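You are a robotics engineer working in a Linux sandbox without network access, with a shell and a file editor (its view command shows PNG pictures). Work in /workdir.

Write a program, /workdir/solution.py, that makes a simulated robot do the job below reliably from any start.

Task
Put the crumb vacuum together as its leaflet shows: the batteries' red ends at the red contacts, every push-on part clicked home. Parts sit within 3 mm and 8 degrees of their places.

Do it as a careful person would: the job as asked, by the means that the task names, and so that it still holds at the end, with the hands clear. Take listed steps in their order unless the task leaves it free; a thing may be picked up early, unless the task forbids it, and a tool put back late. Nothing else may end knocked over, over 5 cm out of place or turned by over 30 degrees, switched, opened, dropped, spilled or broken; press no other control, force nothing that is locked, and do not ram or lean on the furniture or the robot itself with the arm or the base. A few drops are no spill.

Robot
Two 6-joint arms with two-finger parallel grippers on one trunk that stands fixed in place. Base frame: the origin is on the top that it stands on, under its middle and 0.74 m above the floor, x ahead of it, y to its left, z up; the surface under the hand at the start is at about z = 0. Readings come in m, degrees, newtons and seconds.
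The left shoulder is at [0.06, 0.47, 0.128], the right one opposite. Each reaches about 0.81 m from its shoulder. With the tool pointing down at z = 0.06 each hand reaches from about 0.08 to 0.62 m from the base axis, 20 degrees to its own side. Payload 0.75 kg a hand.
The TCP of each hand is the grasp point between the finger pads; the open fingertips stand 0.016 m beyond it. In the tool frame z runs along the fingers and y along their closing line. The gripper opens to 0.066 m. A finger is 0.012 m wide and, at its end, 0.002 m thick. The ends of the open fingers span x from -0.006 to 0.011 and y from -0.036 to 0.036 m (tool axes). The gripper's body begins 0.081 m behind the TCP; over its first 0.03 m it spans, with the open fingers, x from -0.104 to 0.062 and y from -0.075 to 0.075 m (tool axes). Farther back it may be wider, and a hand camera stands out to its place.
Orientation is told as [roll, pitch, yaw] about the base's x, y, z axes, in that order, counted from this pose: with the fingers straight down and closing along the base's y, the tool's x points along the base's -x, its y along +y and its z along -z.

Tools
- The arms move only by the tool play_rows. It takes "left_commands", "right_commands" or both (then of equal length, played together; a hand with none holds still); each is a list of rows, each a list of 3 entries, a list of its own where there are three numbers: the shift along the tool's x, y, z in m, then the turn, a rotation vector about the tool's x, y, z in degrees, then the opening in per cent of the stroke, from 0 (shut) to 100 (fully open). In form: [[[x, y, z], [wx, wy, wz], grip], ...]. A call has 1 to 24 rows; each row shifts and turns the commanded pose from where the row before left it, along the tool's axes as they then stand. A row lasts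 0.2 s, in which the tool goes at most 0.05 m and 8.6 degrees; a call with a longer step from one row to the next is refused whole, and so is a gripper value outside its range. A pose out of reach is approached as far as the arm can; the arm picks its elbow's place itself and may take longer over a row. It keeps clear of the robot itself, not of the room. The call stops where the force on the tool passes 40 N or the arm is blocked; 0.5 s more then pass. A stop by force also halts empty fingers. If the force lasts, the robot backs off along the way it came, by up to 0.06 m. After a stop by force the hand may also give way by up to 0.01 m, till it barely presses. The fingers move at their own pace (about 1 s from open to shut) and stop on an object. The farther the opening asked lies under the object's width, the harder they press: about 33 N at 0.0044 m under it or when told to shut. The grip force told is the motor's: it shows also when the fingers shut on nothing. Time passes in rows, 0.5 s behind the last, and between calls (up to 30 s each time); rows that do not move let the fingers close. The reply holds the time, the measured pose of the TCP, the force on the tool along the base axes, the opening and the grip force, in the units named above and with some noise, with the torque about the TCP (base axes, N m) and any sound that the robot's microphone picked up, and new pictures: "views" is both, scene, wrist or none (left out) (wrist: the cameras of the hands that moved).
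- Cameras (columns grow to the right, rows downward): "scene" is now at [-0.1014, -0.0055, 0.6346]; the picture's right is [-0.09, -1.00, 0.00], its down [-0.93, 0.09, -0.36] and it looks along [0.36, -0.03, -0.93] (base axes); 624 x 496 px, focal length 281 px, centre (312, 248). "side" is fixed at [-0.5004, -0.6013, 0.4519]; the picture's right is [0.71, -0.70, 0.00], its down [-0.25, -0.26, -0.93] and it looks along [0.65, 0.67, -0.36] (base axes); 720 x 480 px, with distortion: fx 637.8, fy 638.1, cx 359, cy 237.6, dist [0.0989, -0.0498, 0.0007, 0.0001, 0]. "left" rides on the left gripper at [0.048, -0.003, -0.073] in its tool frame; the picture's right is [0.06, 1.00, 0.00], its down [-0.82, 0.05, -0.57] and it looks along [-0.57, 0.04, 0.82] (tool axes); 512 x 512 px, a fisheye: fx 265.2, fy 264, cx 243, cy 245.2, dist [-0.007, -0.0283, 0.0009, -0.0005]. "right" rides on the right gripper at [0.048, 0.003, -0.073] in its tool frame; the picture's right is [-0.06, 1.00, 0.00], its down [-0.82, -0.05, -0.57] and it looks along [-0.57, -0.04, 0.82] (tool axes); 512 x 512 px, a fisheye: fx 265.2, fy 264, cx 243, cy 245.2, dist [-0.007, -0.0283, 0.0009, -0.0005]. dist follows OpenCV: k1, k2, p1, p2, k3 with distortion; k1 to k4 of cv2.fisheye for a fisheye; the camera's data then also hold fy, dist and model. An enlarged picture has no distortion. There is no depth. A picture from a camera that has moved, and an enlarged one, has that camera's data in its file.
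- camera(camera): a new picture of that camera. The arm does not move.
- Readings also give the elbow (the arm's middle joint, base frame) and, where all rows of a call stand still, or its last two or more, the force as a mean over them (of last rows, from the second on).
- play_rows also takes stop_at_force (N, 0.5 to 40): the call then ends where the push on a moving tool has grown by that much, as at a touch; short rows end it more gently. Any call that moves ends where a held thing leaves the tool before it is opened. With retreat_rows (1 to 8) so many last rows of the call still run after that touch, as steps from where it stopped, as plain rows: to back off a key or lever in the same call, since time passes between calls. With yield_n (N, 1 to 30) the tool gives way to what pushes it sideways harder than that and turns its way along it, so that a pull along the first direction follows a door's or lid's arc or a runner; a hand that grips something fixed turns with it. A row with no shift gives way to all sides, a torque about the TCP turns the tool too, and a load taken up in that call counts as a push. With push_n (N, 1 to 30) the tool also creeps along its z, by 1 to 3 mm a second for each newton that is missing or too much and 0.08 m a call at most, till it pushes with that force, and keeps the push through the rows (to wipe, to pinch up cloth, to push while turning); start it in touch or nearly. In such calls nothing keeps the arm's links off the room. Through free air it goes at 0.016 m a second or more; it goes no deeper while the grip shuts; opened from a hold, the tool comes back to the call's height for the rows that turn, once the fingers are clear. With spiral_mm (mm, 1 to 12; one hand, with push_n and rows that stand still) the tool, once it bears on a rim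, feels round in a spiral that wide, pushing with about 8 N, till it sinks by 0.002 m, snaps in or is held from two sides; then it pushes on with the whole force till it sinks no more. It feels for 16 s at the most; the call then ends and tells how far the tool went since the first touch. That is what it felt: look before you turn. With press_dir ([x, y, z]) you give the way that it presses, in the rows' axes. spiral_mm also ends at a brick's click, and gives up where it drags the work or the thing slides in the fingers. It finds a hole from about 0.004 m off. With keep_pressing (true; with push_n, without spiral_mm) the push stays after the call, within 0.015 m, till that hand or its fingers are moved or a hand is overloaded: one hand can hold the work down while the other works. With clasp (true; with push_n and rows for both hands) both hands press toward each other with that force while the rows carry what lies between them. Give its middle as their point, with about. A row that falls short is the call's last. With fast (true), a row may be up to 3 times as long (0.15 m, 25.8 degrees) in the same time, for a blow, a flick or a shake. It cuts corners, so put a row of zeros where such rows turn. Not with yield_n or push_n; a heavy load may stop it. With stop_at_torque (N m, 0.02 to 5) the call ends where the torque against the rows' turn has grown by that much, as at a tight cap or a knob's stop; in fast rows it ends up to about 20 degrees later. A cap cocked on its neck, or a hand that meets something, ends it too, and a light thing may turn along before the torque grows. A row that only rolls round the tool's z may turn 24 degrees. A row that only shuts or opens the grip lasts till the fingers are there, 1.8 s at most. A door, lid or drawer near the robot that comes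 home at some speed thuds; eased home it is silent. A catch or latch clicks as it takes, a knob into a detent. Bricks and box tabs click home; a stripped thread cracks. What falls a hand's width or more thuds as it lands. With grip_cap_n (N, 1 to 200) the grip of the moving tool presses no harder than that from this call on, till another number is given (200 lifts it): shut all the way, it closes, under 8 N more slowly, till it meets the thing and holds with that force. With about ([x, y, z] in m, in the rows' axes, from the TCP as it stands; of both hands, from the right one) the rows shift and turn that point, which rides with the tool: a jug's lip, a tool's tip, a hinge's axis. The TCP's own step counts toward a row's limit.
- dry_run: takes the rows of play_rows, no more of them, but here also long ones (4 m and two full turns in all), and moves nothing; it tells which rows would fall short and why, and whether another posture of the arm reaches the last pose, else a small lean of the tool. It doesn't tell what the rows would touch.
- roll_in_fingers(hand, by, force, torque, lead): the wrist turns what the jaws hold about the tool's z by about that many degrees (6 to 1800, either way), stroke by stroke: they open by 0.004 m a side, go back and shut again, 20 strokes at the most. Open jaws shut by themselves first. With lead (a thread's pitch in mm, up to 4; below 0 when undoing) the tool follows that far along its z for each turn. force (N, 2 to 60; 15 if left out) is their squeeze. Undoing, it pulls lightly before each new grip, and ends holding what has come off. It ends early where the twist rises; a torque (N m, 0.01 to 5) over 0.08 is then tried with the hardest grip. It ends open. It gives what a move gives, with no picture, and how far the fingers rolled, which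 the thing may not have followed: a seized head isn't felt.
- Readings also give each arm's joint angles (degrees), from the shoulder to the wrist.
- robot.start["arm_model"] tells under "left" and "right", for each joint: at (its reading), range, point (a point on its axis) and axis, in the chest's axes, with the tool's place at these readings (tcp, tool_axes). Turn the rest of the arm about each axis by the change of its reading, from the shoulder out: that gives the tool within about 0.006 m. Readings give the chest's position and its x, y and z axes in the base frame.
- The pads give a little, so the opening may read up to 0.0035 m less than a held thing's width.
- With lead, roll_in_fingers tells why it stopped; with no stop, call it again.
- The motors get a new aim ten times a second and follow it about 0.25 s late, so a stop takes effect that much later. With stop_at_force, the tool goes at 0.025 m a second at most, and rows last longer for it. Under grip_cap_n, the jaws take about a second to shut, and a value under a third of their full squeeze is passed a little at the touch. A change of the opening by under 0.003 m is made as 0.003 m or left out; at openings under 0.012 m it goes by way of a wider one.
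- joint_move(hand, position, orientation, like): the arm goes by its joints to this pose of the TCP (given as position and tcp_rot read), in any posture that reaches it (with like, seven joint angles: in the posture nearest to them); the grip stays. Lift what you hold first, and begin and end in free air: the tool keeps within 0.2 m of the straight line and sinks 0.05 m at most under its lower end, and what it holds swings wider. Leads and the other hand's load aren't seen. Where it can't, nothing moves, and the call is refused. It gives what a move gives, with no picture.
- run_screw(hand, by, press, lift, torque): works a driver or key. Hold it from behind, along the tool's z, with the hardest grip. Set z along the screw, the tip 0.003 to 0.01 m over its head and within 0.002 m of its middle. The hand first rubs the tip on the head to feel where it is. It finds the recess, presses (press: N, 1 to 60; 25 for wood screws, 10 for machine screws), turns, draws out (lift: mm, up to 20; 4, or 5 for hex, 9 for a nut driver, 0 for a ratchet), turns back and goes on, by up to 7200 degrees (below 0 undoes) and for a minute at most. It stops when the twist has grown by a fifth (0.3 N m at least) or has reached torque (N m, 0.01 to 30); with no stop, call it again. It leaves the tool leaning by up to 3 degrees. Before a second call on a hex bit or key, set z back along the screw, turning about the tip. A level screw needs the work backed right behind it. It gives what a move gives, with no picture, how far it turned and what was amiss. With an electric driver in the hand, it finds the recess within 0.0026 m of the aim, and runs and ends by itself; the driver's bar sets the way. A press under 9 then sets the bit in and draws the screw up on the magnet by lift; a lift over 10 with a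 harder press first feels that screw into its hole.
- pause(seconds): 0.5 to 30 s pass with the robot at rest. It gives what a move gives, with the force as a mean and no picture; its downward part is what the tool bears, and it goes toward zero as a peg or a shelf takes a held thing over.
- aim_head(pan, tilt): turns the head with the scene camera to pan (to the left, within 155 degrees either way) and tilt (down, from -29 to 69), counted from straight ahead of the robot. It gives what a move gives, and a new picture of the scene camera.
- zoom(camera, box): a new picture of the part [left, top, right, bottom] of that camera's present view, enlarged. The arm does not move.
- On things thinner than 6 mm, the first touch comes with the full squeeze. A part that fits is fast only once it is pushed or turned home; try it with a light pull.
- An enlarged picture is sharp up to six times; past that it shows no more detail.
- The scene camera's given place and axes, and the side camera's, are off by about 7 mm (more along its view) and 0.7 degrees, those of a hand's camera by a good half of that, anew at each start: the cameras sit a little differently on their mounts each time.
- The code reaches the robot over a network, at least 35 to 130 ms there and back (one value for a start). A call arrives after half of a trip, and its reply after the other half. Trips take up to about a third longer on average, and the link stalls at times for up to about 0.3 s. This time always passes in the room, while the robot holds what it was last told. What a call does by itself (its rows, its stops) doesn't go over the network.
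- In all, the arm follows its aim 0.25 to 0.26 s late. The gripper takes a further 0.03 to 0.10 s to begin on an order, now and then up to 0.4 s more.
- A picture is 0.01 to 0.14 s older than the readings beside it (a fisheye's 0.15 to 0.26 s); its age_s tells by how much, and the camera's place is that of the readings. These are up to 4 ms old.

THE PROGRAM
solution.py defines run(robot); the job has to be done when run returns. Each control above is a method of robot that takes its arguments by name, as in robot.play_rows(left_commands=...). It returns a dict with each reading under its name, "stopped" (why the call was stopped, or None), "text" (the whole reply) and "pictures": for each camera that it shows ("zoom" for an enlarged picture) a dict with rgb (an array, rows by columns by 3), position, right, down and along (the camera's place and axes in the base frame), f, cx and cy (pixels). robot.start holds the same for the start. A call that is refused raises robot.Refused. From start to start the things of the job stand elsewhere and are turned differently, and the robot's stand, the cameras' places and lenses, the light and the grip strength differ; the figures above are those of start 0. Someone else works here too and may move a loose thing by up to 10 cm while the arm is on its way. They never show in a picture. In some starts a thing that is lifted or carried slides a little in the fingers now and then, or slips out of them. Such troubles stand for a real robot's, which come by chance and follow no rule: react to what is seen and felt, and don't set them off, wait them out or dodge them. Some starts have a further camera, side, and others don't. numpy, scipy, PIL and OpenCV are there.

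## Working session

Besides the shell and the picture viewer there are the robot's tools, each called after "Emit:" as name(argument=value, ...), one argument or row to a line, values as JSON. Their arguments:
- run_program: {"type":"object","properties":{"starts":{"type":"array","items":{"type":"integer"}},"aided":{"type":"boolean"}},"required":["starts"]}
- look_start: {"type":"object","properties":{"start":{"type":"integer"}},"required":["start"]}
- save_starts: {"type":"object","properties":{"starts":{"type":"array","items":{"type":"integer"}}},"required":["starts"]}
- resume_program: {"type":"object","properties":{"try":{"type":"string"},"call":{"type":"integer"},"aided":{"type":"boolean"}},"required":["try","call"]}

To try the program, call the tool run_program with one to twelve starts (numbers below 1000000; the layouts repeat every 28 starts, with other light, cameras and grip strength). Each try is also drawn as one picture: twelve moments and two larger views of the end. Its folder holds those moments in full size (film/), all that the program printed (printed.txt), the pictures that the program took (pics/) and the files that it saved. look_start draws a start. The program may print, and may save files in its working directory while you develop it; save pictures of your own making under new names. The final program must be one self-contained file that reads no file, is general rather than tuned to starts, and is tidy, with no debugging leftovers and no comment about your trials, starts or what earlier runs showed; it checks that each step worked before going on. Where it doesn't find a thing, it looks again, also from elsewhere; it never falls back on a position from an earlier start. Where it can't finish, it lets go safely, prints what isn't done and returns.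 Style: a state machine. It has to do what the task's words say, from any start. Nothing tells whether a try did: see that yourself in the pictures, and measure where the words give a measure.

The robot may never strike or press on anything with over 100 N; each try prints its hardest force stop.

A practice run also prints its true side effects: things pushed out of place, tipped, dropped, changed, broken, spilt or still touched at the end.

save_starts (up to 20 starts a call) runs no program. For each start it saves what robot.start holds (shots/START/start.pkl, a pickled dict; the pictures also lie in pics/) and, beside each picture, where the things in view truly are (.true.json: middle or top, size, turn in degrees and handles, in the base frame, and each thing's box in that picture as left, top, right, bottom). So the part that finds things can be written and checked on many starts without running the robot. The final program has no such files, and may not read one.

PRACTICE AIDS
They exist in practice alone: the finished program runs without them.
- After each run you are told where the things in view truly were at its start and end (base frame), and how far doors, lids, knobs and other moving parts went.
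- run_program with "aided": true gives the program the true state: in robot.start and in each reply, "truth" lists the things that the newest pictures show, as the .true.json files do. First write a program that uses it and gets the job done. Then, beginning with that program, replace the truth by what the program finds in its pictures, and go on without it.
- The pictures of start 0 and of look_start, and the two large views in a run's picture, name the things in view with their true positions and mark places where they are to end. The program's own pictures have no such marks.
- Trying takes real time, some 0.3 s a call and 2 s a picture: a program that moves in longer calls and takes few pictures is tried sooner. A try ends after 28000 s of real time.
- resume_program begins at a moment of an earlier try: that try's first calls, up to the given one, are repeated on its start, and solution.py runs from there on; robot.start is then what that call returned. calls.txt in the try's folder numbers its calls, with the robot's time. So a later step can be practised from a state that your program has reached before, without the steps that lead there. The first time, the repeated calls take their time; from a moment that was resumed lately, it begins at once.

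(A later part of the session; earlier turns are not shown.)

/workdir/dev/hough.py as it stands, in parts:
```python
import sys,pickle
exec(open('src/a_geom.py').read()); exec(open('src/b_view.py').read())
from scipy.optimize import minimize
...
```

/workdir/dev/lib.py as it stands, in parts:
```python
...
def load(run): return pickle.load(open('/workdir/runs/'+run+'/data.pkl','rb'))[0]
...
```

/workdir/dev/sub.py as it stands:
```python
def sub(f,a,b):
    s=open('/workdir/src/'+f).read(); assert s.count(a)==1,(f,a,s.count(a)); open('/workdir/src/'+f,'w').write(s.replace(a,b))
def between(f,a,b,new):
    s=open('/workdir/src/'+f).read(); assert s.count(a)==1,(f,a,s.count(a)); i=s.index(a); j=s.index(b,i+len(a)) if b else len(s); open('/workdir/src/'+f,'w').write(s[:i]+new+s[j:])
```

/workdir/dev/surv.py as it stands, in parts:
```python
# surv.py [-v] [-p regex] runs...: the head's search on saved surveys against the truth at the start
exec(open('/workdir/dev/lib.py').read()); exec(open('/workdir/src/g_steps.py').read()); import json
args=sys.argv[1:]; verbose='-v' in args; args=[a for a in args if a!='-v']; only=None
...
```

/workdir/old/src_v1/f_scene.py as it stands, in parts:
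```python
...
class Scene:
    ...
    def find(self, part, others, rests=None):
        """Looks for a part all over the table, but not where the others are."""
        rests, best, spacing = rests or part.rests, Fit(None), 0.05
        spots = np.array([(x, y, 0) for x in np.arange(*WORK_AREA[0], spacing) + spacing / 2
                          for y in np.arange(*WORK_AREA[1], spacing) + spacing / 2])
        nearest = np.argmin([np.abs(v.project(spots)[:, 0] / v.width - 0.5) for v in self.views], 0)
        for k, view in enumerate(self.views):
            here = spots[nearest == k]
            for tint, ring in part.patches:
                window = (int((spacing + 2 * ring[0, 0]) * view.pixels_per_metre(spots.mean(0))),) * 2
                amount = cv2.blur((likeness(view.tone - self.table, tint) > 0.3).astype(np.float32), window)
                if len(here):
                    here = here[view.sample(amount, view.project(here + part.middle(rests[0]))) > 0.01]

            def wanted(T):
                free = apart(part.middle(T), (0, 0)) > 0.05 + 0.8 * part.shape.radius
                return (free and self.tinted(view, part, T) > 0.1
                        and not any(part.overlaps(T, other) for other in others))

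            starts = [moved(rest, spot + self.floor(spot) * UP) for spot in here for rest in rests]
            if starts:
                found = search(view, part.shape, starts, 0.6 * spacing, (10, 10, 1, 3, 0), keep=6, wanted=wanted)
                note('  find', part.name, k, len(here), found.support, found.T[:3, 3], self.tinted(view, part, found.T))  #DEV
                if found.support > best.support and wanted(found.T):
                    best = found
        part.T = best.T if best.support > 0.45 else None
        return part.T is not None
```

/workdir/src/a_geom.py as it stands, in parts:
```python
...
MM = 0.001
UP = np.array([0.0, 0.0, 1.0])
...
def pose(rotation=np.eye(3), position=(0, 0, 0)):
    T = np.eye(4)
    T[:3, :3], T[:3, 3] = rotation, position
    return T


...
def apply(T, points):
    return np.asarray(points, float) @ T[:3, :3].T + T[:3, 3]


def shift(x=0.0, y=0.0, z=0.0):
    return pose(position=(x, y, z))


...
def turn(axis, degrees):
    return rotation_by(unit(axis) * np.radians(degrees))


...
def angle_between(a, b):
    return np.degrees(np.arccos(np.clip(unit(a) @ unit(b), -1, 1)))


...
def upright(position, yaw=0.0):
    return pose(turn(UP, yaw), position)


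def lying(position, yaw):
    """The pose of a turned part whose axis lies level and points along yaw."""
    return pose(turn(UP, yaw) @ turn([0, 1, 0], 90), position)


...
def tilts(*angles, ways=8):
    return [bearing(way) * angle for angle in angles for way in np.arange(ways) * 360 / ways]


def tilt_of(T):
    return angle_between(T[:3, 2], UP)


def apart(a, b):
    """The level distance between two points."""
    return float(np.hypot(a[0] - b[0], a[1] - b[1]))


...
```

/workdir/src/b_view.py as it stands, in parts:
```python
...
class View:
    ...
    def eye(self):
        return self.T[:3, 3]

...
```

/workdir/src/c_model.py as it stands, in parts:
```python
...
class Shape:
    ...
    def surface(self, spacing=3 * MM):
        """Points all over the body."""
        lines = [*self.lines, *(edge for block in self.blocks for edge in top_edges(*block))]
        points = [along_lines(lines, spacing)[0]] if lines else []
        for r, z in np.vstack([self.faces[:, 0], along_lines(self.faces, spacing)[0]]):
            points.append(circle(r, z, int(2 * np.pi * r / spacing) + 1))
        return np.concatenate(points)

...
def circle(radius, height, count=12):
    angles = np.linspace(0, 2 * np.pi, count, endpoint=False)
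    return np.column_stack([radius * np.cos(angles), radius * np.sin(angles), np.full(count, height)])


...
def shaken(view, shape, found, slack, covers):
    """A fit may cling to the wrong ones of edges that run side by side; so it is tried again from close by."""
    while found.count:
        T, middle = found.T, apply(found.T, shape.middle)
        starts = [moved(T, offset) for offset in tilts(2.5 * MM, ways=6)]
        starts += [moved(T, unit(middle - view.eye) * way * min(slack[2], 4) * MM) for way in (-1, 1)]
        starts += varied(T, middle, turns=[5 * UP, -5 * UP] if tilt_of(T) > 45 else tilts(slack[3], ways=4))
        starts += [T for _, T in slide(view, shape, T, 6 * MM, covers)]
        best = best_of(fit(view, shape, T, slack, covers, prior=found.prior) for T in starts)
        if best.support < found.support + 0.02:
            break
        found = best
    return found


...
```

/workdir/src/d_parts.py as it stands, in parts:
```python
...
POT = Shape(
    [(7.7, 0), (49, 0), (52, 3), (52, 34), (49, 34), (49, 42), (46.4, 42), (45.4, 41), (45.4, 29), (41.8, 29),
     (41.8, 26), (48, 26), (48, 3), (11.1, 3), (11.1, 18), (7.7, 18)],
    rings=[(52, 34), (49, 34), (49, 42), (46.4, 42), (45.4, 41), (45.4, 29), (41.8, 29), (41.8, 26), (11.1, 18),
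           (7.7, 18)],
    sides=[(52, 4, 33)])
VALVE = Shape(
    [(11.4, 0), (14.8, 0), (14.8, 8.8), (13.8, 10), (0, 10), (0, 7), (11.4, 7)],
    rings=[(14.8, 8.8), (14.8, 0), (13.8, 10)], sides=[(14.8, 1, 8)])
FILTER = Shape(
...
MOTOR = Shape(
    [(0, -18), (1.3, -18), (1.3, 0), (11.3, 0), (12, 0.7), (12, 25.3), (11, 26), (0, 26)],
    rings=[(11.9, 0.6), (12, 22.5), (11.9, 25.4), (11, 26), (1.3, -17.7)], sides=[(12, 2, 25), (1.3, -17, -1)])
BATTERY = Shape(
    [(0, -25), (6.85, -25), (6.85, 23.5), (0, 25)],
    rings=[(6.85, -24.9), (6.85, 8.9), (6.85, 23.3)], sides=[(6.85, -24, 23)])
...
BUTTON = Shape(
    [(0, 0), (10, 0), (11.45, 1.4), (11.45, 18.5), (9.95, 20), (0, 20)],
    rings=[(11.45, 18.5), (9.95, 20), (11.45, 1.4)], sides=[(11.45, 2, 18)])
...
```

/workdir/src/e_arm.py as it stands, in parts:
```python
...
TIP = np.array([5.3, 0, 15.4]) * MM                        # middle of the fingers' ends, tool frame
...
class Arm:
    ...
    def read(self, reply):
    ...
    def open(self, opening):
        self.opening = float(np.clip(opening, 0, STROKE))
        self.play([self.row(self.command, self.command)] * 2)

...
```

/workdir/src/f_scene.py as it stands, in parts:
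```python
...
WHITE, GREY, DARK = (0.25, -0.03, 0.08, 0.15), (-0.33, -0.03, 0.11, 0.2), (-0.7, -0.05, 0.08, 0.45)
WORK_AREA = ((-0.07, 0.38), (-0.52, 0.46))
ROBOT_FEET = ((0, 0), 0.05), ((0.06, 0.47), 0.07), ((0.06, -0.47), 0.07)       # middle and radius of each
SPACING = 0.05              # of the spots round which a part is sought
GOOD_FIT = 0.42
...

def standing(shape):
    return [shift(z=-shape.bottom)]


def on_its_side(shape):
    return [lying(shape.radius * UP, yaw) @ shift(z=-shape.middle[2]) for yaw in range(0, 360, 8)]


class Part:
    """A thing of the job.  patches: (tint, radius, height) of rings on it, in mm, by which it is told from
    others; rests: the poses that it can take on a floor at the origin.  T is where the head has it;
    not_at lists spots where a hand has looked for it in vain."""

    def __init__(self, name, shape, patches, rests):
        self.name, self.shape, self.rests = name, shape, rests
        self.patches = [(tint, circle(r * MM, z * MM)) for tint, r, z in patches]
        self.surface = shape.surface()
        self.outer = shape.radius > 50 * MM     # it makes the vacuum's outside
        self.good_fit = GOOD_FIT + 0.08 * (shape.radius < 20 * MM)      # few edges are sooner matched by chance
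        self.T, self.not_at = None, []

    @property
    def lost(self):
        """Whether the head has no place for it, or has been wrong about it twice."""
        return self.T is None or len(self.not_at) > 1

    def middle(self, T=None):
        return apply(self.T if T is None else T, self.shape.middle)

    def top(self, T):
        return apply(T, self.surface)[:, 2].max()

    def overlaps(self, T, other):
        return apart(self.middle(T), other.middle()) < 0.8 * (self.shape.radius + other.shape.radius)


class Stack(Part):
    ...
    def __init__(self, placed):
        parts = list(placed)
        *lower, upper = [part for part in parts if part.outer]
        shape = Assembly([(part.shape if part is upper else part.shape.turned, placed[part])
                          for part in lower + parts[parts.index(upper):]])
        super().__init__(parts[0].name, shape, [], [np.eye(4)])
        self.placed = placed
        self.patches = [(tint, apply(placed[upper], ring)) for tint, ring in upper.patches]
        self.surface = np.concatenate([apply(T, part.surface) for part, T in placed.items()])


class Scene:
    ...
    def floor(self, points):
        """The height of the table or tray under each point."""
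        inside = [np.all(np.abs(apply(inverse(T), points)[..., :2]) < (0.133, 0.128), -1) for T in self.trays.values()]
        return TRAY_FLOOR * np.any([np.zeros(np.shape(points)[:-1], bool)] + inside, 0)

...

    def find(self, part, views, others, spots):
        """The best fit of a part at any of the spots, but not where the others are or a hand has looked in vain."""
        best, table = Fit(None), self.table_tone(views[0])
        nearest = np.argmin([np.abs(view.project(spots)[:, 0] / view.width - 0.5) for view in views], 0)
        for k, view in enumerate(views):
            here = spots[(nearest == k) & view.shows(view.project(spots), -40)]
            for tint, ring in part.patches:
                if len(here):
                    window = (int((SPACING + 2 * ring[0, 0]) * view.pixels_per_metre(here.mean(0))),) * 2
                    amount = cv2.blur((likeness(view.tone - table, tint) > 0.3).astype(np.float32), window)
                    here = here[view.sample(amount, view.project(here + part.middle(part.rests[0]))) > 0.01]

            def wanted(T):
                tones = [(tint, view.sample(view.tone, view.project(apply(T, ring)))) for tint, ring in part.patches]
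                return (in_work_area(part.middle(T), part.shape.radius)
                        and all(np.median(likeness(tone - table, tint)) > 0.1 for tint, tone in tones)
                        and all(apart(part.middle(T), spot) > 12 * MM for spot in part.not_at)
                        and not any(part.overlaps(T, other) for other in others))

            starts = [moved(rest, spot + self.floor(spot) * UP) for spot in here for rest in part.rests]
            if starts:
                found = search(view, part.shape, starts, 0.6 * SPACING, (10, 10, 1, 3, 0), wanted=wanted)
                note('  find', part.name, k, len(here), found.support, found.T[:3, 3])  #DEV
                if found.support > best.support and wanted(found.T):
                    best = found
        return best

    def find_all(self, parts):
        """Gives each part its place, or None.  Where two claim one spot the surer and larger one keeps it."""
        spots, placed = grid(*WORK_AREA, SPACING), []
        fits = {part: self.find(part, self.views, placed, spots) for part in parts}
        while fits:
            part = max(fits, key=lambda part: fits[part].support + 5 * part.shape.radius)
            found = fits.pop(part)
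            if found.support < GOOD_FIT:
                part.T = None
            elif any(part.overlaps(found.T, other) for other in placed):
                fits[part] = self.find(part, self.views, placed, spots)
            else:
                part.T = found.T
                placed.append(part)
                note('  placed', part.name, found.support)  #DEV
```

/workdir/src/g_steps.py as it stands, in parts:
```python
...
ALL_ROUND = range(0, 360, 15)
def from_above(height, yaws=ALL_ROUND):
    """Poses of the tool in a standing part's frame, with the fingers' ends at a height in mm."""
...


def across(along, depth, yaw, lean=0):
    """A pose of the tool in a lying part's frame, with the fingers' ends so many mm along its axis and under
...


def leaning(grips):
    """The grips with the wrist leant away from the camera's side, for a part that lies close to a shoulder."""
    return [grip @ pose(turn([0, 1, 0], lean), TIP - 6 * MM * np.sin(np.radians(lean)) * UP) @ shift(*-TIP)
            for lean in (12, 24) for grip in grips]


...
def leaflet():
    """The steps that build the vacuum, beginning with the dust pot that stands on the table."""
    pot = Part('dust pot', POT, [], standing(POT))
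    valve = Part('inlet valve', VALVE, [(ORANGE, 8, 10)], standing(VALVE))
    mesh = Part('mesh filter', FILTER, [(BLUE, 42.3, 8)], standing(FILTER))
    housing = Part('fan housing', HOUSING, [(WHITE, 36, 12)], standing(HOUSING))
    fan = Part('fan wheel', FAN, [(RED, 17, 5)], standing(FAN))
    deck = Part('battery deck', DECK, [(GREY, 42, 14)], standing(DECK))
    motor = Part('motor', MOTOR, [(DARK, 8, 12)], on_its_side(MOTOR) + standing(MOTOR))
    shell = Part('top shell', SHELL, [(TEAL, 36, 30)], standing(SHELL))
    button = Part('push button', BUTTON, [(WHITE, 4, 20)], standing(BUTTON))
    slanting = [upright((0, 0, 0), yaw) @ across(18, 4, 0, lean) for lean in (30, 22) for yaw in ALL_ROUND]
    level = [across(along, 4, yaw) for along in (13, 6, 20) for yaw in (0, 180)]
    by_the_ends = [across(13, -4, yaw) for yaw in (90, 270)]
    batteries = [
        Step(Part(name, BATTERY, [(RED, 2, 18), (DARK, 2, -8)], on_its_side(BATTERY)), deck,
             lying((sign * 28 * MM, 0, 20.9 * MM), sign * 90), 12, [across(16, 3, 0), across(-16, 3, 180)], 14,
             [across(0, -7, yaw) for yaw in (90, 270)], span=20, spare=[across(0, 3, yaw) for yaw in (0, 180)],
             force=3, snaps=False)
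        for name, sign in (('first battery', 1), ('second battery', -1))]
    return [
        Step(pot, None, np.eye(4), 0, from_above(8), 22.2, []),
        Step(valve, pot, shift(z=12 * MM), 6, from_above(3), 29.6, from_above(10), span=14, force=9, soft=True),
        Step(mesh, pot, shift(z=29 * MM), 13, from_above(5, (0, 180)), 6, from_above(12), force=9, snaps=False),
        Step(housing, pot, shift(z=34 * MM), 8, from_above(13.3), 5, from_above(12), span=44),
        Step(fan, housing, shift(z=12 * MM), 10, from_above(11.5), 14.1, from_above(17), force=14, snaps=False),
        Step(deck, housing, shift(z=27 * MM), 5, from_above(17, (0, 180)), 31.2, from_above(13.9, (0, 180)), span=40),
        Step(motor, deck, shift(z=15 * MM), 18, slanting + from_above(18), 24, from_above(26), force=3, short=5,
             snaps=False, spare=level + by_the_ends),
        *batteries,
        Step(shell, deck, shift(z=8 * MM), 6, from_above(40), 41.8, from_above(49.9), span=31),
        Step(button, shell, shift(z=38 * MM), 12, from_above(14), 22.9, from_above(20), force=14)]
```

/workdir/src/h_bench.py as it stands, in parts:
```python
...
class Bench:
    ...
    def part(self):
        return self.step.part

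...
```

Emit:
run_program(
  starts=[33,35,38,40,42],
  aided=true,
)

```text
start 33: the program ran to its end; ended at 902 s after 650 calls; force stops 0; side effects: none; picture: runs/039_start33/film.png
truly, at the start (base frame, m): dust pot middle [0.185, -0.001, 0.021], turned -172.0 degrees; mesh filter middle [0.177, 0.174, 0.01], turned -94.0 degrees; fan wheel middle [0.077, 0.273, 0.013], turned -35.0 degrees; small motor middle [0.164, -0.265, 0.016], turned 130.0 degrees; red-tipped battery middle [0.108, -0.163, 0.011], turned -85.0 degrees; red-tipped battery middle [0.112, -0.213, 0.011], turned -85.0 degrees; inlet valve middle [0.1, 0.179, 0.009], turned 65.0 degrees; fan housing middle [0.185, 0.298, 0.02], turned -94.0 degrees; battery deck middle [0.244, -0.178, 0.019], turned -85.0 degrees; top shell middle [0.255, -0.301, 0.029], turned -85.0 degrees; push button middle [0.155, -0.363, 0.014], turned -13.0 degrees; crumb vacuum leaflet middle [0.477, 0.019, 0.133], turned -87.0 degrees; green parts tray middle [0.19, -0.245, 0.011], turned -85.0 degrees; green parts tray middle [0.121, 0.24, 0.007], turned -94.0 degrees; yellow cloth middle [0.318, -0.552, 0.019], its own corners [[0.415, -0.626, 0.001], [0.371, -0.531, 0.001], [0.205, -0.461, 0.001], [0.344, -0.548, 0.047]], 27% lying open
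truly, at the end (base frame, m): dust pot middle [0.184, -0.005, 0.021], turned -171.0 degrees; mesh filter middle [0.184, -0.006, 0.035], turned -68.0 degrees; fan wheel middle [0.184, -0.005, 0.055], turned -24.0 degrees; small motor middle [0.276, -0.018, 0.012], turned -91.0 degrees; red-tipped battery middle [0.108, -0.163, 0.011], turned -85.0 degrees; red-tipped battery middle [0.112, -0.213, 0.011], turned -85.0 degrees; inlet valve middle [0.184, -0.005, 0.017], turned 71.0 degrees; fan housing middle [0.184, -0.005, 0.05], turned -112.0 degrees; battery deck middle [0.184, -0.005, 0.076], turned -105.0 degrees; top shell middle [0.255, -0.301, 0.029], turned -85.0 degrees; push button middle [0.155, -0.363, 0.014], turned -13.0 degrees; green duster middle [0.298, 0.554, 0.013], its own corners [[0.252, 0.494, 0.006], [0.265, 0.502, 0.013], [0.239, 0.519, 0.007], [0.295, 0.487, 0.013]], 29% lying open; yellow cloth middle [0.318, -0.552, 0.019], its own corners [[0.415, -0.626, 0.001], [0.371, -0.531, 0.001], [0.205, -0.461, 0.001], [0.344, -0.548, 0.047]], 27% lying open; green parts tray middle [0.19, -0.245, 0.011], turned -85.0 degrees; green parts tray middle [0.121, 0.24, 0.007], turned -94.0 degrees
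Setback in "carry": dropped for practice
The motor is not in its seat and is taken up again.
Setback in "pick": the motor is not where it was expected
The motor is not in its seat and is taken up again.
Setback in "pick": the motor is not where it was expected
The motor is not in its seat and is taken up again.
Setback in "pick": the motor is not where it was expected
The motor is not in its seat and is taken up again.
Setback in "pick": the fingers missed the motor
The motor is not in its seat and is taken up again.
Setback in "pick": the fingers missed the motor
The motor is not in its seat and is taken up again.
Setback in "pick": the motor is not where it was expected
The motor is not in its seat and is taken up again.
Setback in "pick": the fingers missed the motor
The motor is not in its seat and is taken up again.
Setback in "pick": the motor is not where it was expected
The motor is not in its seat and is taken up again.
Setback in "pick": the fingers missed the motor
Not done: motor, first battery, second battery, top shell, push button

start 35: the program ran to its end; ended at 940 s after 623 calls; force stops 0; side effects: none; picture: runs/039_start35/film.png
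truly, at the start (base frame, m): dust pot middle [0.174, 0.014, 0.021], turned 162.0 degrees; mesh filter middle [0.191, 0.158, 0.01], turned -142.0 degrees; fan wheel middle [0.096, 0.281, 0.013], turned -136.0 degrees; small motor middle [0.016, -0.252, 0.012], turned -172.0 degrees; red-tipped battery middle [0.099, -0.142, 0.011], turned -87.0 degrees; red-tipped battery middle [0.101, -0.192, 0.011], turned -87.0 degrees; inlet valve middle [0.079, 0.154, 0.009], turned -162.0 degrees; fan housing middle [0.21, 0.296, 0.02], turned -92.0 degrees; battery deck middle [0.234, -0.164, 0.019], turned -87.0 degrees; top shell middle [0.239, -0.288, 0.029], turned -87.0 degrees; push button middle [0.153, -0.24, 0.014], turned 49.0 degrees; crumb vacuum leaflet middle [0.493, 0.034, 0.133], turned -73.0 degrees; green parts tray middle [0.176, -0.229, 0.011], turned -87.0 degrees; green parts tray middle [0.148, 0.236, 0.007], turned -92.0 degrees; blue parts tray middle [0.338, -0.14, -0.22], turned -90.0 degrees; white parts tray middle [0.338, 0.12, -0.221], turned -90.0 degrees
truly, at the end (base frame, m): dust pot middle [0.173, 0.015, 0.021], turned 162.0 degrees; mesh filter middle [0.172, 0.015, 0.035], turned -78.0 degrees; fan wheel middle [0.173, 0.015, 0.055], turned -140.0 degrees; small motor middle [0.383, 0.003, 0.012], turned -148.0 degrees; red-tipped battery middle [0.099, -0.142, 0.011], turned -87.0 degrees; red-tipped battery middle [0.101, -0.192, 0.011], turned -87.0 degrees; inlet valve middle [0.173, 0.015, 0.018], turned -165.0 degrees; fan housing middle [0.173, 0.015, 0.05], turned -119.0 degrees; battery deck middle [0.173, 0.015, 0.076], turned -103.0 degrees; top shell middle [0.239, -0.288, 0.029], turned -87.0 degrees; push button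 middle [0.153, -0.24, 0.014], turned 49.0 degrees; yellow cloth middle [0.318, -0.552, 0.019], its own corners [[0.415, -0.626, 0.001], [0.371, -0.531, 0.001], [0.205, -0.461, 0.001], [0.344, -0.548, 0.047]], 27% lying open; green duster middle [0.298, 0.554, 0.013], its own corners [[0.252, 0.494, 0.006], [0.265, 0.502, 0.013], [0.239, 0.519, 0.007], [0.295, 0.487, 0.013]], 29% lying open; green parts tray middle [0.177, -0.228, 0.011], turned -87.0 degrees; green parts tray middle [0.148, 0.236, 0.007], turned -92.0 degrees
Setback in "locate": the inlet valve is not where it was expected
Setback in "carry": dropped for practice
Setback in "locate": the right hand has no way to its goal
Setback in "locate": the motor is not where it was expected
Setback in "locate": the motor is not where it was expected
Setback in "locate": the motor is not where it was expected
Not done: motor, first battery, second battery, top shell, push button

start 38: the program ran to its end; ended at 1407 s after 760 calls; force stops 1, the hardest at 47 N; side effects: none; picture: runs/039_start38/film.png
truly, at the start (base frame, m): dust pot middle [0.189, 0.008, 0.021], turned 64.0 degrees; mesh filter middle [0.215, 0.172, 0.01], turned -93.0 degrees; fan wheel middle [0.092, 0.301, 0.013], turned -93.0 degrees; small motor middle [0.214, -0.377, 0.012], turned 2.0 degrees; red-tipped battery middle [0.094, -0.136, 0.011], turned -90.0 degrees; red-tipped battery middle [0.094, -0.186, 0.011], turned -90.0 degrees; inlet valve middle [0.112, 0.16, 0.009], turned -82.0 degrees; fan housing middle [0.207, 0.306, 0.02], turned -3.0 degrees; battery deck middle [0.228, -0.163, 0.019], turned -90.0 degrees; top shell middle [0.228, -0.287, 0.029], turned -90.0 degrees; push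 button middle [0.058, -0.329, 0.014], turned 136.0 degrees; crumb vacuum leaflet middle [0.455, 0.069, 0.133], turned -85.0 degrees; green parts tray middle [0.168, -0.225, 0.011], turned -90.0 degrees; green parts tray middle [0.159, 0.238, 0.007], turned -93.0 degrees; yellow cloth middle [0.319, -0.551, 0.019], its own corners [[0.415, -0.625, 0.001], [0.371, -0.531, 0.001], [0.205, -0.461, 0.001], [0.344, -0.548, 0.047]], 27% lying open; fuse cap middle [0.243, 0.05, -0.217], turned -90.0 degrees
truly, at the end (base frame, m): dust pot middle [0.134, 0.005, 0.021], turned 64.0 degrees; mesh filter middle [0.134, 0.004, 0.035], turned -84.0 degrees; fan wheel middle [0.133, 0.005, 0.055], turned -96.0 degrees; small motor middle [0.214, -0.377, 0.012], turned 2.0 degrees; red-tipped battery middle [0.096, -0.135, 0.011], turned -90.0 degrees; red-tipped battery middle [0.096, -0.185, 0.011], turned -90.0 degrees; inlet valve middle [0.134, 0.005, 0.017], turned -87.0 degrees; fan housing middle [0.134, 0.005, 0.05], turned -13.0 degrees; battery deck middle [0.153, -0.067, 0.049], turned -128.0 degrees; top shell middle [0.23, -0.286, 0.029], turned -90.0 degrees; push button middle [0.061, -0.329, 0.014], turned 137.0 degrees; yellow cloth middle [0.319, -0.551, 0.019], its own corners [[0.415, -0.625, 0.001], [0.371, -0.531, 0.001], [0.205, -0.461, 0.001], [0.344, -0.548, 0.047]], 27% lying open; green duster middle [0.298, 0.554, 0.013], its own corners [[0.252, 0.494, 0.006], [0.265, 0.502, 0.013], [0.239, 0.519, 0.007], [0.295, 0.487, 0.013]], 29% lying open; green parts tray middle [0.159, 0.238, 0.007], turned -93.0 degrees; green parts tray middle [0.17, -0.224, 0.011], turned -90.0 degrees; crumb vacuum leaflet middle [0.455, 0.069, 0.133], turned -85.0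 degrees
Setback in "carry": dropped for practice
Setback in "carry": dropped for practice
Setback in "carry": dropped for practice
Setback in "check": the fan wheel is not where it was expected
Setback in "check": the fan wheel is not where it was expected
The fan wheel is not in its seat and is taken up again.
Setback in "carry": dropped for practice
Setback in "check": the battery deck is not where it was expected
The battery deck sits flush after a firm push, but no click was heard.
Setback in "accept": the dust pot is not where it was expected
Setback in "inspect": the dust pot is not where it was expected
Setback in "pick": something is in the way of the right hand
Setback in "inspect": the dust pot is not where it was expected
Setback in "inspect": the dust pot is not where it was expected
Setback in "pick": something is in the way of the right hand
Setback in "recover": stopped in row 1 (right hand): the force on the tool passed its limit at 47 N (the readings are from after the stop); the commanded pose is now the measured one
Setback in "inspect": the dust pot is not where it was expected
Not done: motor, first battery, second battery, top shell, push button

start 40: the program ran to its end; ended at 969 s after 539 calls; force stops 0; side effects: none; picture: runs/039_start40/film.png
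truly, at the start (base frame, m): dust pot middle [0.247, 0.008, 0.021], turned 144.0 degrees; mesh filter middle [0.17, 0.167, 0.01], turned 74.0 degrees; fan wheel middle [0.075, 0.298, 0.013], turned 87.0 degrees; small motor middle [-0.037, -0.329, 0.012], turned 97.0 degrees; red-tipped battery middle [0.119, -0.137, 0.011], turned -91.0 degrees; red-tipped battery middle [0.118, -0.187, 0.011], turned -91.0 degrees; inlet valve middle [0.073, 0.199, 0.009], turned -99.0 degrees; fan housing middle [0.221, 0.305, 0.02], turned -99.0 degrees; battery deck middle [0.252, -0.166, 0.019], turned -91.0 degrees; top shell middle [0.251, -0.29, 0.029], turned -91.0 degrees; push button middle [0.154, -0.34, 0.014], turned 164.0 degrees; crumb vacuum leaflet middle [0.454, 0.025, 0.133], turned -93.0 degrees; green parts tray middle [0.191, -0.227, 0.011], turned -91.0 degrees; green parts tray middle [0.152, 0.253, 0.007], turned -99.0 degrees; yellow cloth middle [0.318, -0.552, 0.019], its own corners [[0.415, -0.626, 0.001], [0.371, -0.531, 0.001], [0.205, -0.461, 0.001], [0.344, -0.548, 0.047]], 27% lying open
truly, at the end (base frame, m): dust pot middle [0.213, 0.006, 0.021], turned 144.0 degrees; mesh filter middle [0.244, 0.031, 0.048], turned 103.0 degrees; fan wheel middle [0.075, 0.298, 0.013], turned 87.0 degrees; small motor middle [-0.037, -0.329, 0.012], turned 97.0 degrees; red-tipped battery middle [0.119, -0.137, 0.011], turned -91.0 degrees; red-tipped battery middle [0.118, -0.187, 0.011], turned -91.0 degrees; inlet valve middle [0.213, 0.006, 0.017], turned -82.0 degrees; fan housing middle [0.221, 0.305, 0.02], turned -99.0 degrees; battery deck middle [0.252, -0.166, 0.019], turned -91.0 degrees; top shell middle [0.251, -0.29, 0.029], turned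 -91.0 degrees; push button middle [0.154, -0.34, 0.014], turned 164.0 degrees; yellow cloth middle [0.318, -0.552, 0.019], its own corners [[0.415, -0.626, 0.001], [0.371, -0.531, 0.001], [0.205, -0.461, 0.001], [0.344, -0.548, 0.047]], 27% lying open; green duster middle [0.298, 0.554, 0.013], its own corners [[0.252, 0.494, 0.006], [0.265, 0.502, 0.013], [0.239, 0.519, 0.007], [0.295, 0.487, 0.013]], 29% lying open; green parts tray middle [0.191, -0.227, 0.011], turned -91.0 degrees; green parts tray middle [0.152, 0.253, 0.007], turned -99.0 degrees
Setback in "carry": dropped for practice
Setback in "look_around": the mesh filter is nowhere to be seen
Setback in "look_around": the mesh filter is nowhere to be seen
Setback in "look_around": the mesh filter is nowhere to be seen
Setback in "look_around": the mesh filter is nowhere to be seen
Setback in "look_around": the mesh filter is nowhere to be seen
Setback in "look_around": the mesh filter is nowhere to be seen
Setback in "look_around": the mesh filter is nowhere to be seen
Setback in "look_around": the mesh filter is nowhere to be seen
Not done: mesh filter, fan housing, fan wheel, battery deck, motor, first battery, second battery, top shell, push button

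start 42: the program ran to its end; ended at 1016 s after 572 calls; force stops 0; side effects: none; picture: runs/039_start42/film.png
truly, at the start (base frame, m): dust pot middle [0.226, 0.008, 0.021], turned 112.0 degrees; mesh filter middle [0.228, 0.183, 0.01], turned -90.0 degrees; fan wheel middle [0.069, 0.321, 0.013], turned -157.0 degrees; small motor middle [0.076, -0.327, 0.016], turned 156.0 degrees; red-tipped battery middle [0.1, -0.155, 0.011], turned -86.0 degrees; red-tipped battery middle [0.104, -0.205, 0.011], turned -86.0 degrees; inlet valve middle [0.144, 0.234, 0.009], turned -167.0 degrees; fan housing middle [0.228, 0.307, 0.02], turned -90.0 degrees; battery deck middle [0.236, -0.172, 0.019], turned -86.0 degrees; top shell middle [0.245, -0.296, 0.029], turned -86.0 degrees; push button middle [0.133, -0.247, 0.014], turned 158.0 degrees; crumb vacuum leaflet middle [0.466, 0.0, 0.133], turned -97.0 degrees; green parts tray middle [0.181, -0.239, 0.011], turned -86.0 degrees; green parts tray middle [0.168, 0.245, 0.007], turned -90.0 degrees; blue parts tray middle [0.338, -0.14, -0.22], turned -90.0 degrees; white parts tray middle [0.338, 0.12, -0.221], turned -90.0 degrees
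truly, at the end (base frame, m): dust pot middle [0.226, 0.007, 0.021], turned 112.0 degrees; mesh filter middle [0.227, 0.006, 0.035], turned -70.0 degrees; fan wheel middle [0.226, 0.007, 0.055], turned -143.0 degrees; small motor middle [0.103, -0.283, 0.034], turned 159.0 degrees; red-tipped battery middle [0.1, -0.155, 0.011], turned -86.0 degrees; red-tipped battery middle [0.104, -0.205, 0.011], turned -86.0 degrees; inlet valve middle [0.226, 0.007, 0.017], turned -172.0 degrees; fan housing middle [0.226, 0.007, 0.05], turned -111.0 degrees; battery deck middle [0.22, -0.094, 0.026], turned -99.0 degrees; top shell middle [0.245, -0.296, 0.029], turned -86.0 degrees; push button middle [0.133, -0.247, 0.014], turned 158.0 degrees; yellow cloth middle [0.319, -0.551, 0.019], its own corners [[0.415, -0.625, 0.001], [0.371, -0.531, 0.001], [0.205, -0.461, 0.001], [0.344, -0.548, 0.047]], 27% lying open; green duster middle [0.298, 0.554, 0.013], its own corners [[0.252, 0.494, 0.006], [0.265, 0.502, 0.013], [0.239, 0.519, 0.007], [0.295, 0.487, 0.013]], 29% lying open; green parts tray middle [0.168, 0.245, 0.007], turned -90.0 degrees; green parts tray middle [0.181, -0.239, 0.011], turned -86.0 degrees
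Setback in "carry": dropped for practice
Setback in "check": the battery deck is not where it was expected
The battery deck sits flush after a firm push, but no click was heard.
Setback in "carry": dropped for practice
Setback in "inspect": the dust pot is not where it was expected
Setback in "inspect": the dust pot is not where it was expected
Setback in "locate": the motor is not where it was expected
Setback in "inspect": the dust pot is not where it was expected
Setback in "inspect": the dust pot is not where it was expected
Setback in "pick": the motor is not where it was expected
Not done: motor, first battery, second battery, top shell, push button
```

```bash
cd /workdir; grep -H DROP runs/039*/log.txt | sed 's/runs.039_//; s/.log.txt//' | cut -c1-170; sed -n '/DROP battery deck/,/accept battery deck/p' runs/039_start42/log.txt | grep -v -E "  (find|head|placed)|^tray|glide" | cut -c1-190;  sed -n '/DROP motor/,$p' runs/039_start33/log.txt | grep -v -E "  (find|head|placed)|^tray|glide" | cut -c1-170 | head -14
```

```text
start33:DROP motor 19 24 from [188.74 -29.4  119.57] to [276. -18.  12.] tilt 90 stack [185.09  -9.23]
start35:DROP motor 15 22 from [196.11 -25.64 119.64] to [383.   3.  12.] tilt 90 stack [184.65  16.18]
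start38:DROP mesh filter 6 9 from [231.83  29.86  67.92] to [218.  59.  10.] tilt 5 stack [178.45  15.27]
start38:DROP fan housing 9 15 from [228.53  72.28  75.43] to [202.  92.  27.] tilt 13 stack [177.05  12.53]
start38:DROP fan wheel 13 16 from [175.48  30.56  86.96] to [129.  57.  75.] tilt 0 stack [176.86  13.8 ]
start38:DROP battery deck 7 12 from [125.84  -7.1   98.5 ] to [148. -66.  51.] tilt 60 stack [138.43   6.02]
start40:DROP mesh filter 10 12 from [265.04   5.16  68.36] to [244.  31.  48.] tilt 0 stack [217.25   8.21]
start42:DROP battery deck 7 15 from [197.47 -16.32  92.75] to [220. -94.  26.] tilt 15 stack [218.7   16.36]
start42:DROP motor 6 22 from [ 113.29 -237.78   63.6 ] to [ 103. -283.   34.] tilt 89 stack [218.08  16.12]
DROP battery deck 7 15 from [197.47 -16.32  92.75] to [220. -94.  26.] tilt 15 stack [218.7   16.36]
!! SETBACK carry dropped for practice @ follow:1900 < go:796 < travel:1299 < carry:1619
== [44] recover battery deck t=462 call=356 cpu=135
== [45] check battery deck t=470 call=360 cpu=135
  fit#50 battery deck sup 0.17 n 880 at [196.5  -2.9  86.4] d [-1.1 12.5 11.4] tilt 1.2 true [220. -94.  26.] 15
  fit#51 battery deck sup 0.34 n 808 at [213.9   4.1  75.4] d [16.3 19.4 -1.6] tilt 19.0 true [220. -94.  26.] 15
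!! SETBACK check the battery deck is not where it was expected @ measure:1351 < measure_part:1359 < check:1664
== [46] recover battery deck t=472 call=364 cpu=154
== [47] check battery deck t=495 call=367 cpu=154
  fit#52 battery deck sup 0.44 n 533 at [217.6  16.   72.9] d [20.1 31.4 -2.1] tilt 2.6 true [220. -94.  26.] 15
  sits [-0.76  0.16 -2.08] 0.091
== [48] press battery deck t=499 call=371 cpu=165
    push F0:1.5(0.2,0.3|4N) F0:0.7(0.3,0.7|3N) F0:-0.2(0.4,1.0|2N) F0:-2.3(0.2,0.1|4N) F0:-3.7(0.1,-0.1|3N) F0:-4.7(0.3,-0.1|2N)
  left -4.69 False
== [49] check battery deck t=528 call=390 cpu=165
  fit#53 battery deck sup 0.48 n 548 at [218.9  15.9  71.6] d [ 1.  -0.7 -3.3] tilt 3.8 true [220. -94.  26.] 15
  sits [-0.51 -1.09 -3.31] 0.091
== [50] press battery deck t=533 call=394 cpu=170
    push F0:0.3(-0.1,-0.4|4N) F0:-0.3(-0.2,-0.3|3N) F0:-0.8(-0.2,-0.3|4N) F3:-4.8(-0.4,-1.3|2N)
  left -4.762 False
== [51] check battery deck t=556 call=412 cpu=170
  fit#54 battery deck sup 0.50 n 557 at [218.2  16.6  71.4] d [ 0.1  1.2 -3.5] tilt 4.2 true [220. -94.  26.] 15
  sits [-0.67 -0.92 -3.5 ] 0.091
== [52] press battery deck t=562 call=416 cpu=174
    push F0:0.1(-0.3,0.1|2N) F0:-2.4(-0.3,0.1|3N) F0:-4.5(-0.7,-0.5|2N)
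  left -4.502 False
== [53] check battery deck t=583 call=433 cpu=175
  fit#55 battery deck sup 0.49 n 555 at [218.9  16.1  71.4] d [ 0.9  0.6 -3.6] tilt 3.9 true [220. -94.  26.] 15
  sits [-0.35 -1.09 -3.56] 0.091
== [54] accept battery deck t=588 call=437 cpu=181
DROP motor 19 24 from [188.74 -29.4  119.57] to [276. -18.  12.] tilt 90 stack [185.09  -9.23]
!! SETBACK carry dropped for practice @ follow:1900 < go:796 < travel:1299 < carry:1619
== [57] recover motor t=599 call=487 cpu=152
== [58] check motor t=607 call=491 cpu=152
  fit#64 dust pot sup 0.75 n 883 at [185.3  -9.1  45.5] d [0.2 0.6 0.2] tilt 0.3 true [185.  -5.  21.] 0
  fit#65 motor sup 0.40 n 366 at [181.9 -23.3 111.5] d [-6.8  5.9 30.9] tilt 6.8 true [276. -18.  12.] 90
  fit#66 motor sup 0.52 n 240 at [186.1  -9.9  82.5] d [-2.5 19.4 -0.1] tilt 11.2 true [276. -18.  12.] 90
  sits [ 0.8  -0.6   1.91] 10.935
== [59] pick motor t=614 call=496 cpu=163
  fit#67 motor sup 0.41 n 247 at [185.2 -10.2  78.7] d [-0.9 -0.3 -3.8] tilt 12.1 true [276. -18.  12.] 90
  fit#68 motor sup 0.41 n 258 at [188.4 -10.7  79.9] d [ 2.2 -0.8 -4.5] tilt 23.1 true [276. -18.  12.] 90
!! SETBACK pick the motor is not where it was expected @ measure:1351 < measure_part:1359 < pick:1599
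== [60] recover motor t=627 call=499 cpu=172
== [61] check motor t=638 call=502 cpu=172
```

```bash
cd /workdir && python3 - <<'EOF'
import json,glob
f=sorted(glob.glob('shots/0/pics/*scene*.true.json'))[0]
d=json.load(open(f)); d=d['things'] if isinstance(d,dict) else d
for t in d:
    if any(k in t['name'] for k in ('leaflet','table','tray','cloth','duster')): print({k:v for k,v in t.items() if k!='box'})
EOF
cat dev/lib.py | head -20
```

```text
{'name': 'crumb vacuum leaflet', 'centre': [0.464, 0.071, 0.133], 'size': [0.42, 0.193, 0.265], 'yaw': -95.0, 'tilt': 0, 'foot_top_z': [0.0, 0.265]}
{'name': 'green parts tray', 'centre': [0.181, -0.244, 0.011], 'size': [0.26, 0.27, 0.022], 'yaw': -87.0, 'tilt': 0, 'foot_top_z': [0.0, 0.022]}
{'name': 'green parts tray', 'centre': [0.158, 0.255, 0.007], 'size': [0.26, 0.27, 0.014], 'yaw': -87.0, 'tilt': 0, 'foot_top_z': [0.0, 0.014]}
{'name': 'yellow cloth', 'centre': [0.319, -0.551, 0.019], 'corners': [[0.192, -0.551, 0.016], [0.378, -0.655, 0.007], [0.413, -0.554, 0.001], [0.205, -0.461, 0.001]], 'top_z': 0.071, 'own_corners': [[0.415, -0.625, 0.001], [0.371, -0.531, 0.001], [0.205, -0.461, 0.001], [0.344, -0.548, 0.047]], 'lies_open': 0.27}
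import sys,pickle,glob,time,re,os
for _f in sorted(glob.glob('/workdir/src/[a-h]_*.py')): exec(compile(open(_f).read(),_f,'exec'))
np.set_printoptions(precision=4,suppress=True,linewidth=170)
def tr(p):
    t=p['truth']; return t['things'] if isinstance(t,dict) else t
def truth(p,n): return [x for x in tr(p) if x['name']==n][-1]
def load(run): return pickle.load(open('/workdir/runs/'+run+'/data.pkl','rb'))[0]
def overlay(v,items,size=500,text='',crop=True,pad=12,gamma=0.75):
    pts=[]
    for it in items:
        P,t=visible_edges(v,it[0],it[1],it[2] if len(it)>2 else ()); pts.append(v.project(apply(it[1],P)) if len(P) else np.zeros((0,2)))
    A=np.concatenate(pts)
    if crop and len(A):
        lo=A.min(0)-pad; hi=A.max(0)+pad; c=(lo+hi)/2; h=(hi-lo).max()/2
    else: c=np.array([v.width,v.height])/2; h=max(v.width,v.height)/2
    s=size/(2*h); M=np.array([[s,0,size/2-s*c[0]],[0,s,size/2-s*c[1]]])
    im=cv2.warpAffine(v.rgb[...,::-1].copy(),M,(size,size),flags=cv2.INTER_CUBIC); im=(255*(im/255.)**gamma).astype(np.uint8)
    for k,p in enumerate(pts):
        for q in p@M[:,:2].T+M[:,2]: cv2.circle(im,(int(q[0]*8),int(q[1]*8)),5,[(0,255,255),(255,0,255),(0,255,0),(255,255,0)][k%4],-1,cv2.LINE_AA,3)
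    for k,l in enumerate(text.split('\n')): cv2.putText(im,l,(3,12+13*k),0,0.42,(0,0,0),3); cv2.putText(im,l,(3,12+13*k),0,0.42,(255,255,255),1)
```

View /workdir/start0/pics/000_side.png

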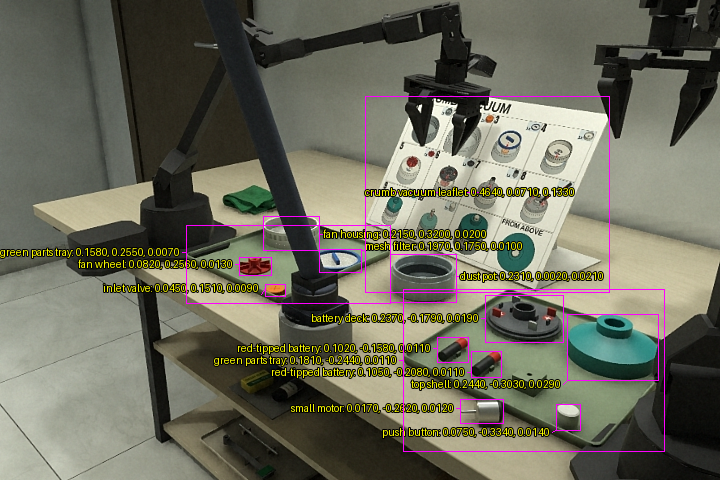

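```bash
cd /workdir && cp -r src /workdir/dev/src_before_drop && python3 - <<'EOF'
exec(open('/workdir/dev/sub.py').read())
# ---- geometry
sub('a_geom.py', '''def apart(a, b):''', '''def lies(T):
    """Whether a turned part at this pose is on its side."""
    return abs(tilt_of(T) - 90) < 20


def apart(a, b):''')
sub('c_model.py', "if tilt_of(T) > 45 else tilts(slack[3], ways=4))", "if lies(T) else tilts(slack[3], ways=4))")
sub('d_parts.py', """    [(11.4, 0), (14.8, 0), (14.8, 8.8), (13.8, 10), (0, 10), (0, 7), (11.4, 7)],
    rings=[(14.8, 8.8), (14.8, 0), (13.8, 10)], sides=[(14.8, 1, 8)])""",
"""    [(12.6, 0), (14.8, 0), (14.8, 8.8), (13.8, 10), (0, 10), (0, 7), (11.4, 7), (11.4, 1.2)],
    rings=[(14.8, 8.8), (14.8, 0), (13.8, 10), (12.6, 0), (11.4, 1.2), (11.4, 7)], sides=[(14.8, 1, 8)])""")
# ---- scene
between('f_scene.py', "def standing(shape):", "class Part:", '''def standing(shape):
    return shift(z=-shape.bottom)


def on_its_side(shape):
    return lying(shape.radius * UP, 0) @ shift(z=-shape.middle[2])


def on_its_head(shape):
    return pose(turn([1, 0, 0], 180), shape.top * UP)


def every_way(rests):
    """The poses, and those of them that lie also turned all round."""
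    return [upright((0, 0, 0), yaw) @ rest for rest in rests for yaw in range(0, 360, 8 if lies(rest) else 360)]


''')
between('f_scene.py', "class Part:", "    @property\n    def lost", '''class Part:
    """A thing of the job.  patches: (tint, radius, height) of rings on it, in mm, by which it is told from
    others; usual: the ways in which it rests on a floor, the best first; fallen: further ways after a fall.
    T is where the head has it; not_at lists spots where a hand has tried for it in vain."""

    def __init__(self, name, shape, patches, usual=(standing,), fallen=()):
        self.name, self.shape, self.usual, self.fallen = name, shape, usual, fallen
        self.patches = [(tint, circle(r * MM, z * MM)) for tint, r, z in patches]
        self.surface = shape.surface()
        self.outer = shape.radius > 50 * MM     # it makes the vacuum's outside
        self.good_fit = GOOD_FIT + 0.08 * (shape.radius < 20 * MM)      # few edges are sooner matched by chance
        self.T, self.not_at, self.dropped_at = None, [], None

    @property
    def rests(self):
        """The poses that it can take on a floor at the origin."""
        return [way(self.shape) for way in (self.usual if self.dropped_at is None else self.usual + self.fallen)]

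''')
sub('f_scene.py', "super().__init__(parts[0].name, shape, [], [np.eye(4)])", "super().__init__(parts[0].name, shape, [])")
between('f_scene.py', "    def find(self, part, views, others, spots):", "        best, table =", '''    def find(self, part, views, others, spots, rests, slack=(10, 10, 1, 3, 0)):
        """The best fit of a part, in one of these poses, at any of the spots; but not where the others are
        or a hand has tried in vain.  The spots' heights count from the floor."""
''')
sub('f_scene.py', "here + part.middle(part.rests[0])", "here + part.middle(rests[0])")
sub('f_scene.py', "for spot in here for rest in part.rests]", "for spot in here for rest in rests]")
sub('f_scene.py', "0.6 * SPACING, (10, 10, 1, 3, 0), wanted=wanted)", "0.6 * SPACING, slack, wanted=wanted)")
sub('f_scene.py', "fits = {part: self.find(part, self.views, placed, spots) for part in parts}", "fits = {part: self.find(part, self.views, placed, spots, every_way(part.rests)) for part in parts}")
sub('f_scene.py', "fits[part] = self.find(part, self.views, placed, spots)", "fits[part] = self.find(part, self.views, placed, spots, every_way(part.rests))")
sub('f_scene.py', "WORK_AREA = ((-0.07, 0.38), (-0.52, 0.46))\n", """WORK_AREA = ((-0.07, 0.4), (-0.52, 0.46))
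LEAFLET_ROOM = np.array([(0.4 + 0.7 * z, y, z) for y in np.arange(-0.24, 0.36, 0.02) for z in np.arange(0, 0.26, 0.02)])
""")
# ---- steps
sub('g_steps.py', "pot = Part('dust pot', POT, [], standing(POT))", "pot = Part('dust pot', POT, [])")
sub('g_steps.py', ", standing(VALVE))", ", fallen=(on_its_side, on_its_head))")
for n in ('FILTER','HOUSING','FAN','DECK','SHELL'): sub('g_steps.py', ", standing(%s))" % n, ")")
sub('g_steps.py', "on_its_side(MOTOR) + standing(MOTOR))", "(on_its_side, standing), fallen=(on_its_head,))")
sub('g_steps.py', ", standing(BUTTON))", ", fallen=(on_its_side,))")
sub('g_steps.py', "on_its_side(BATTERY))", "(on_its_side,))")
sub('g_steps.py', '''def leaning(grips):''', '''def slanting(along, depth, *leans):
    """Grips across a part, from all round it."""
    return [upright((0, 0, 0), yaw) @ across(along, depth, 0, lean) for lean in leans for yaw in ALL_ROUND]


def leaning(grips):''')
sub('g_steps.py', "    slanting = [upright((0, 0, 0), yaw) @ across(18, 4, 0, lean) for lean in (30, 22) for yaw in ALL_ROUND]\n", "")
sub('g_steps.py', "from_above(10), span=14, force=9, soft=True),", "from_above(10), span=14, force=9, soft=True,\n             spare=slanting(5.5, 3, 38) + slanting(4.5, 3, -52)),")
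sub('g_steps.py', """18, slanting + from_above(18), 24, from_above(26), force=3, short=5,
             snaps=False, spare=level + by_the_ends),""", """18, slanting(18, 4, 30, 22) + from_above(18), 24, from_above(26),
             force=3, short=5, snaps=False, spare=level + by_the_ends + slanting(15, 3, -52)),""")
sub('g_steps.py', "from_above(20), force=14)]", "from_above(20), force=14,\n             spare=slanting(10, 3, 38))]")
EOF
grep -n "lean" src/g_steps.py | head; python3 - <<'EOF'
exec(open('/workdir/dev/lib.py').read())
for lean in (30,38,-52,-38):
    g=across(5,3,0,lean); print(lean,'angle of tool z from -axis',angle_between(g[:3,2],-UP).round(0),'tip',(apply(g,TIP)/MM).round(1),'tool x',g[:3,0].round(2), 'z', g[:3,2].round(2))
EOF
```

```text
11:def across(along, depth, yaw, lean=0):
13:    it.  At yaw 0 the camera is toward the part's bottom; a lean takes the wrist away from the camera's side."""
14:    turned = pose(from_rpy([0, 0, yaw]) @ turn([0, 1, 0], lean), np.array([along, 0, -depth]) * MM)
18:def slanting(along, depth, *leans):
20:    return [upright((0, 0, 0), yaw) @ across(along, depth, 0, lean) for lean in leans for yaw in ALL_ROUND]
23:def leaning(grips):
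24:    """The grips with the wrist leant away from the camera's side, for a part that lies close to a shoulder."""
25:    return [grip @ pose(turn([0, 1, 0], lean), TIP - 6 * MM * np.sin(np.radians(lean)) * UP) @ shift(*-TIP)
26:            for lean in (12, 24) for grip in grips]
30 angle of tool z from -axis 60.0 tip [3. 0. 5.] tool x [-0.5   0.   -0.87] z [ 0.87  0.   -0.5 ]
38 angle of tool z from -axis 52.0 tip [3. 0. 5.] tool x [-0.62  0.   -0.79] z [ 0.79  0.   -0.62]
-52 angle of tool z from -axis 142.0 tip [3. 0. 5.] tool x [ 0.79  0.   -0.62] z [0.62 0.   0.79]
-38 angle of tool z from -axis 128.0 tip [3. 0. 5.] tool x [ 0.62  0.   -0.79] z [0.79 0.   0.62]
```

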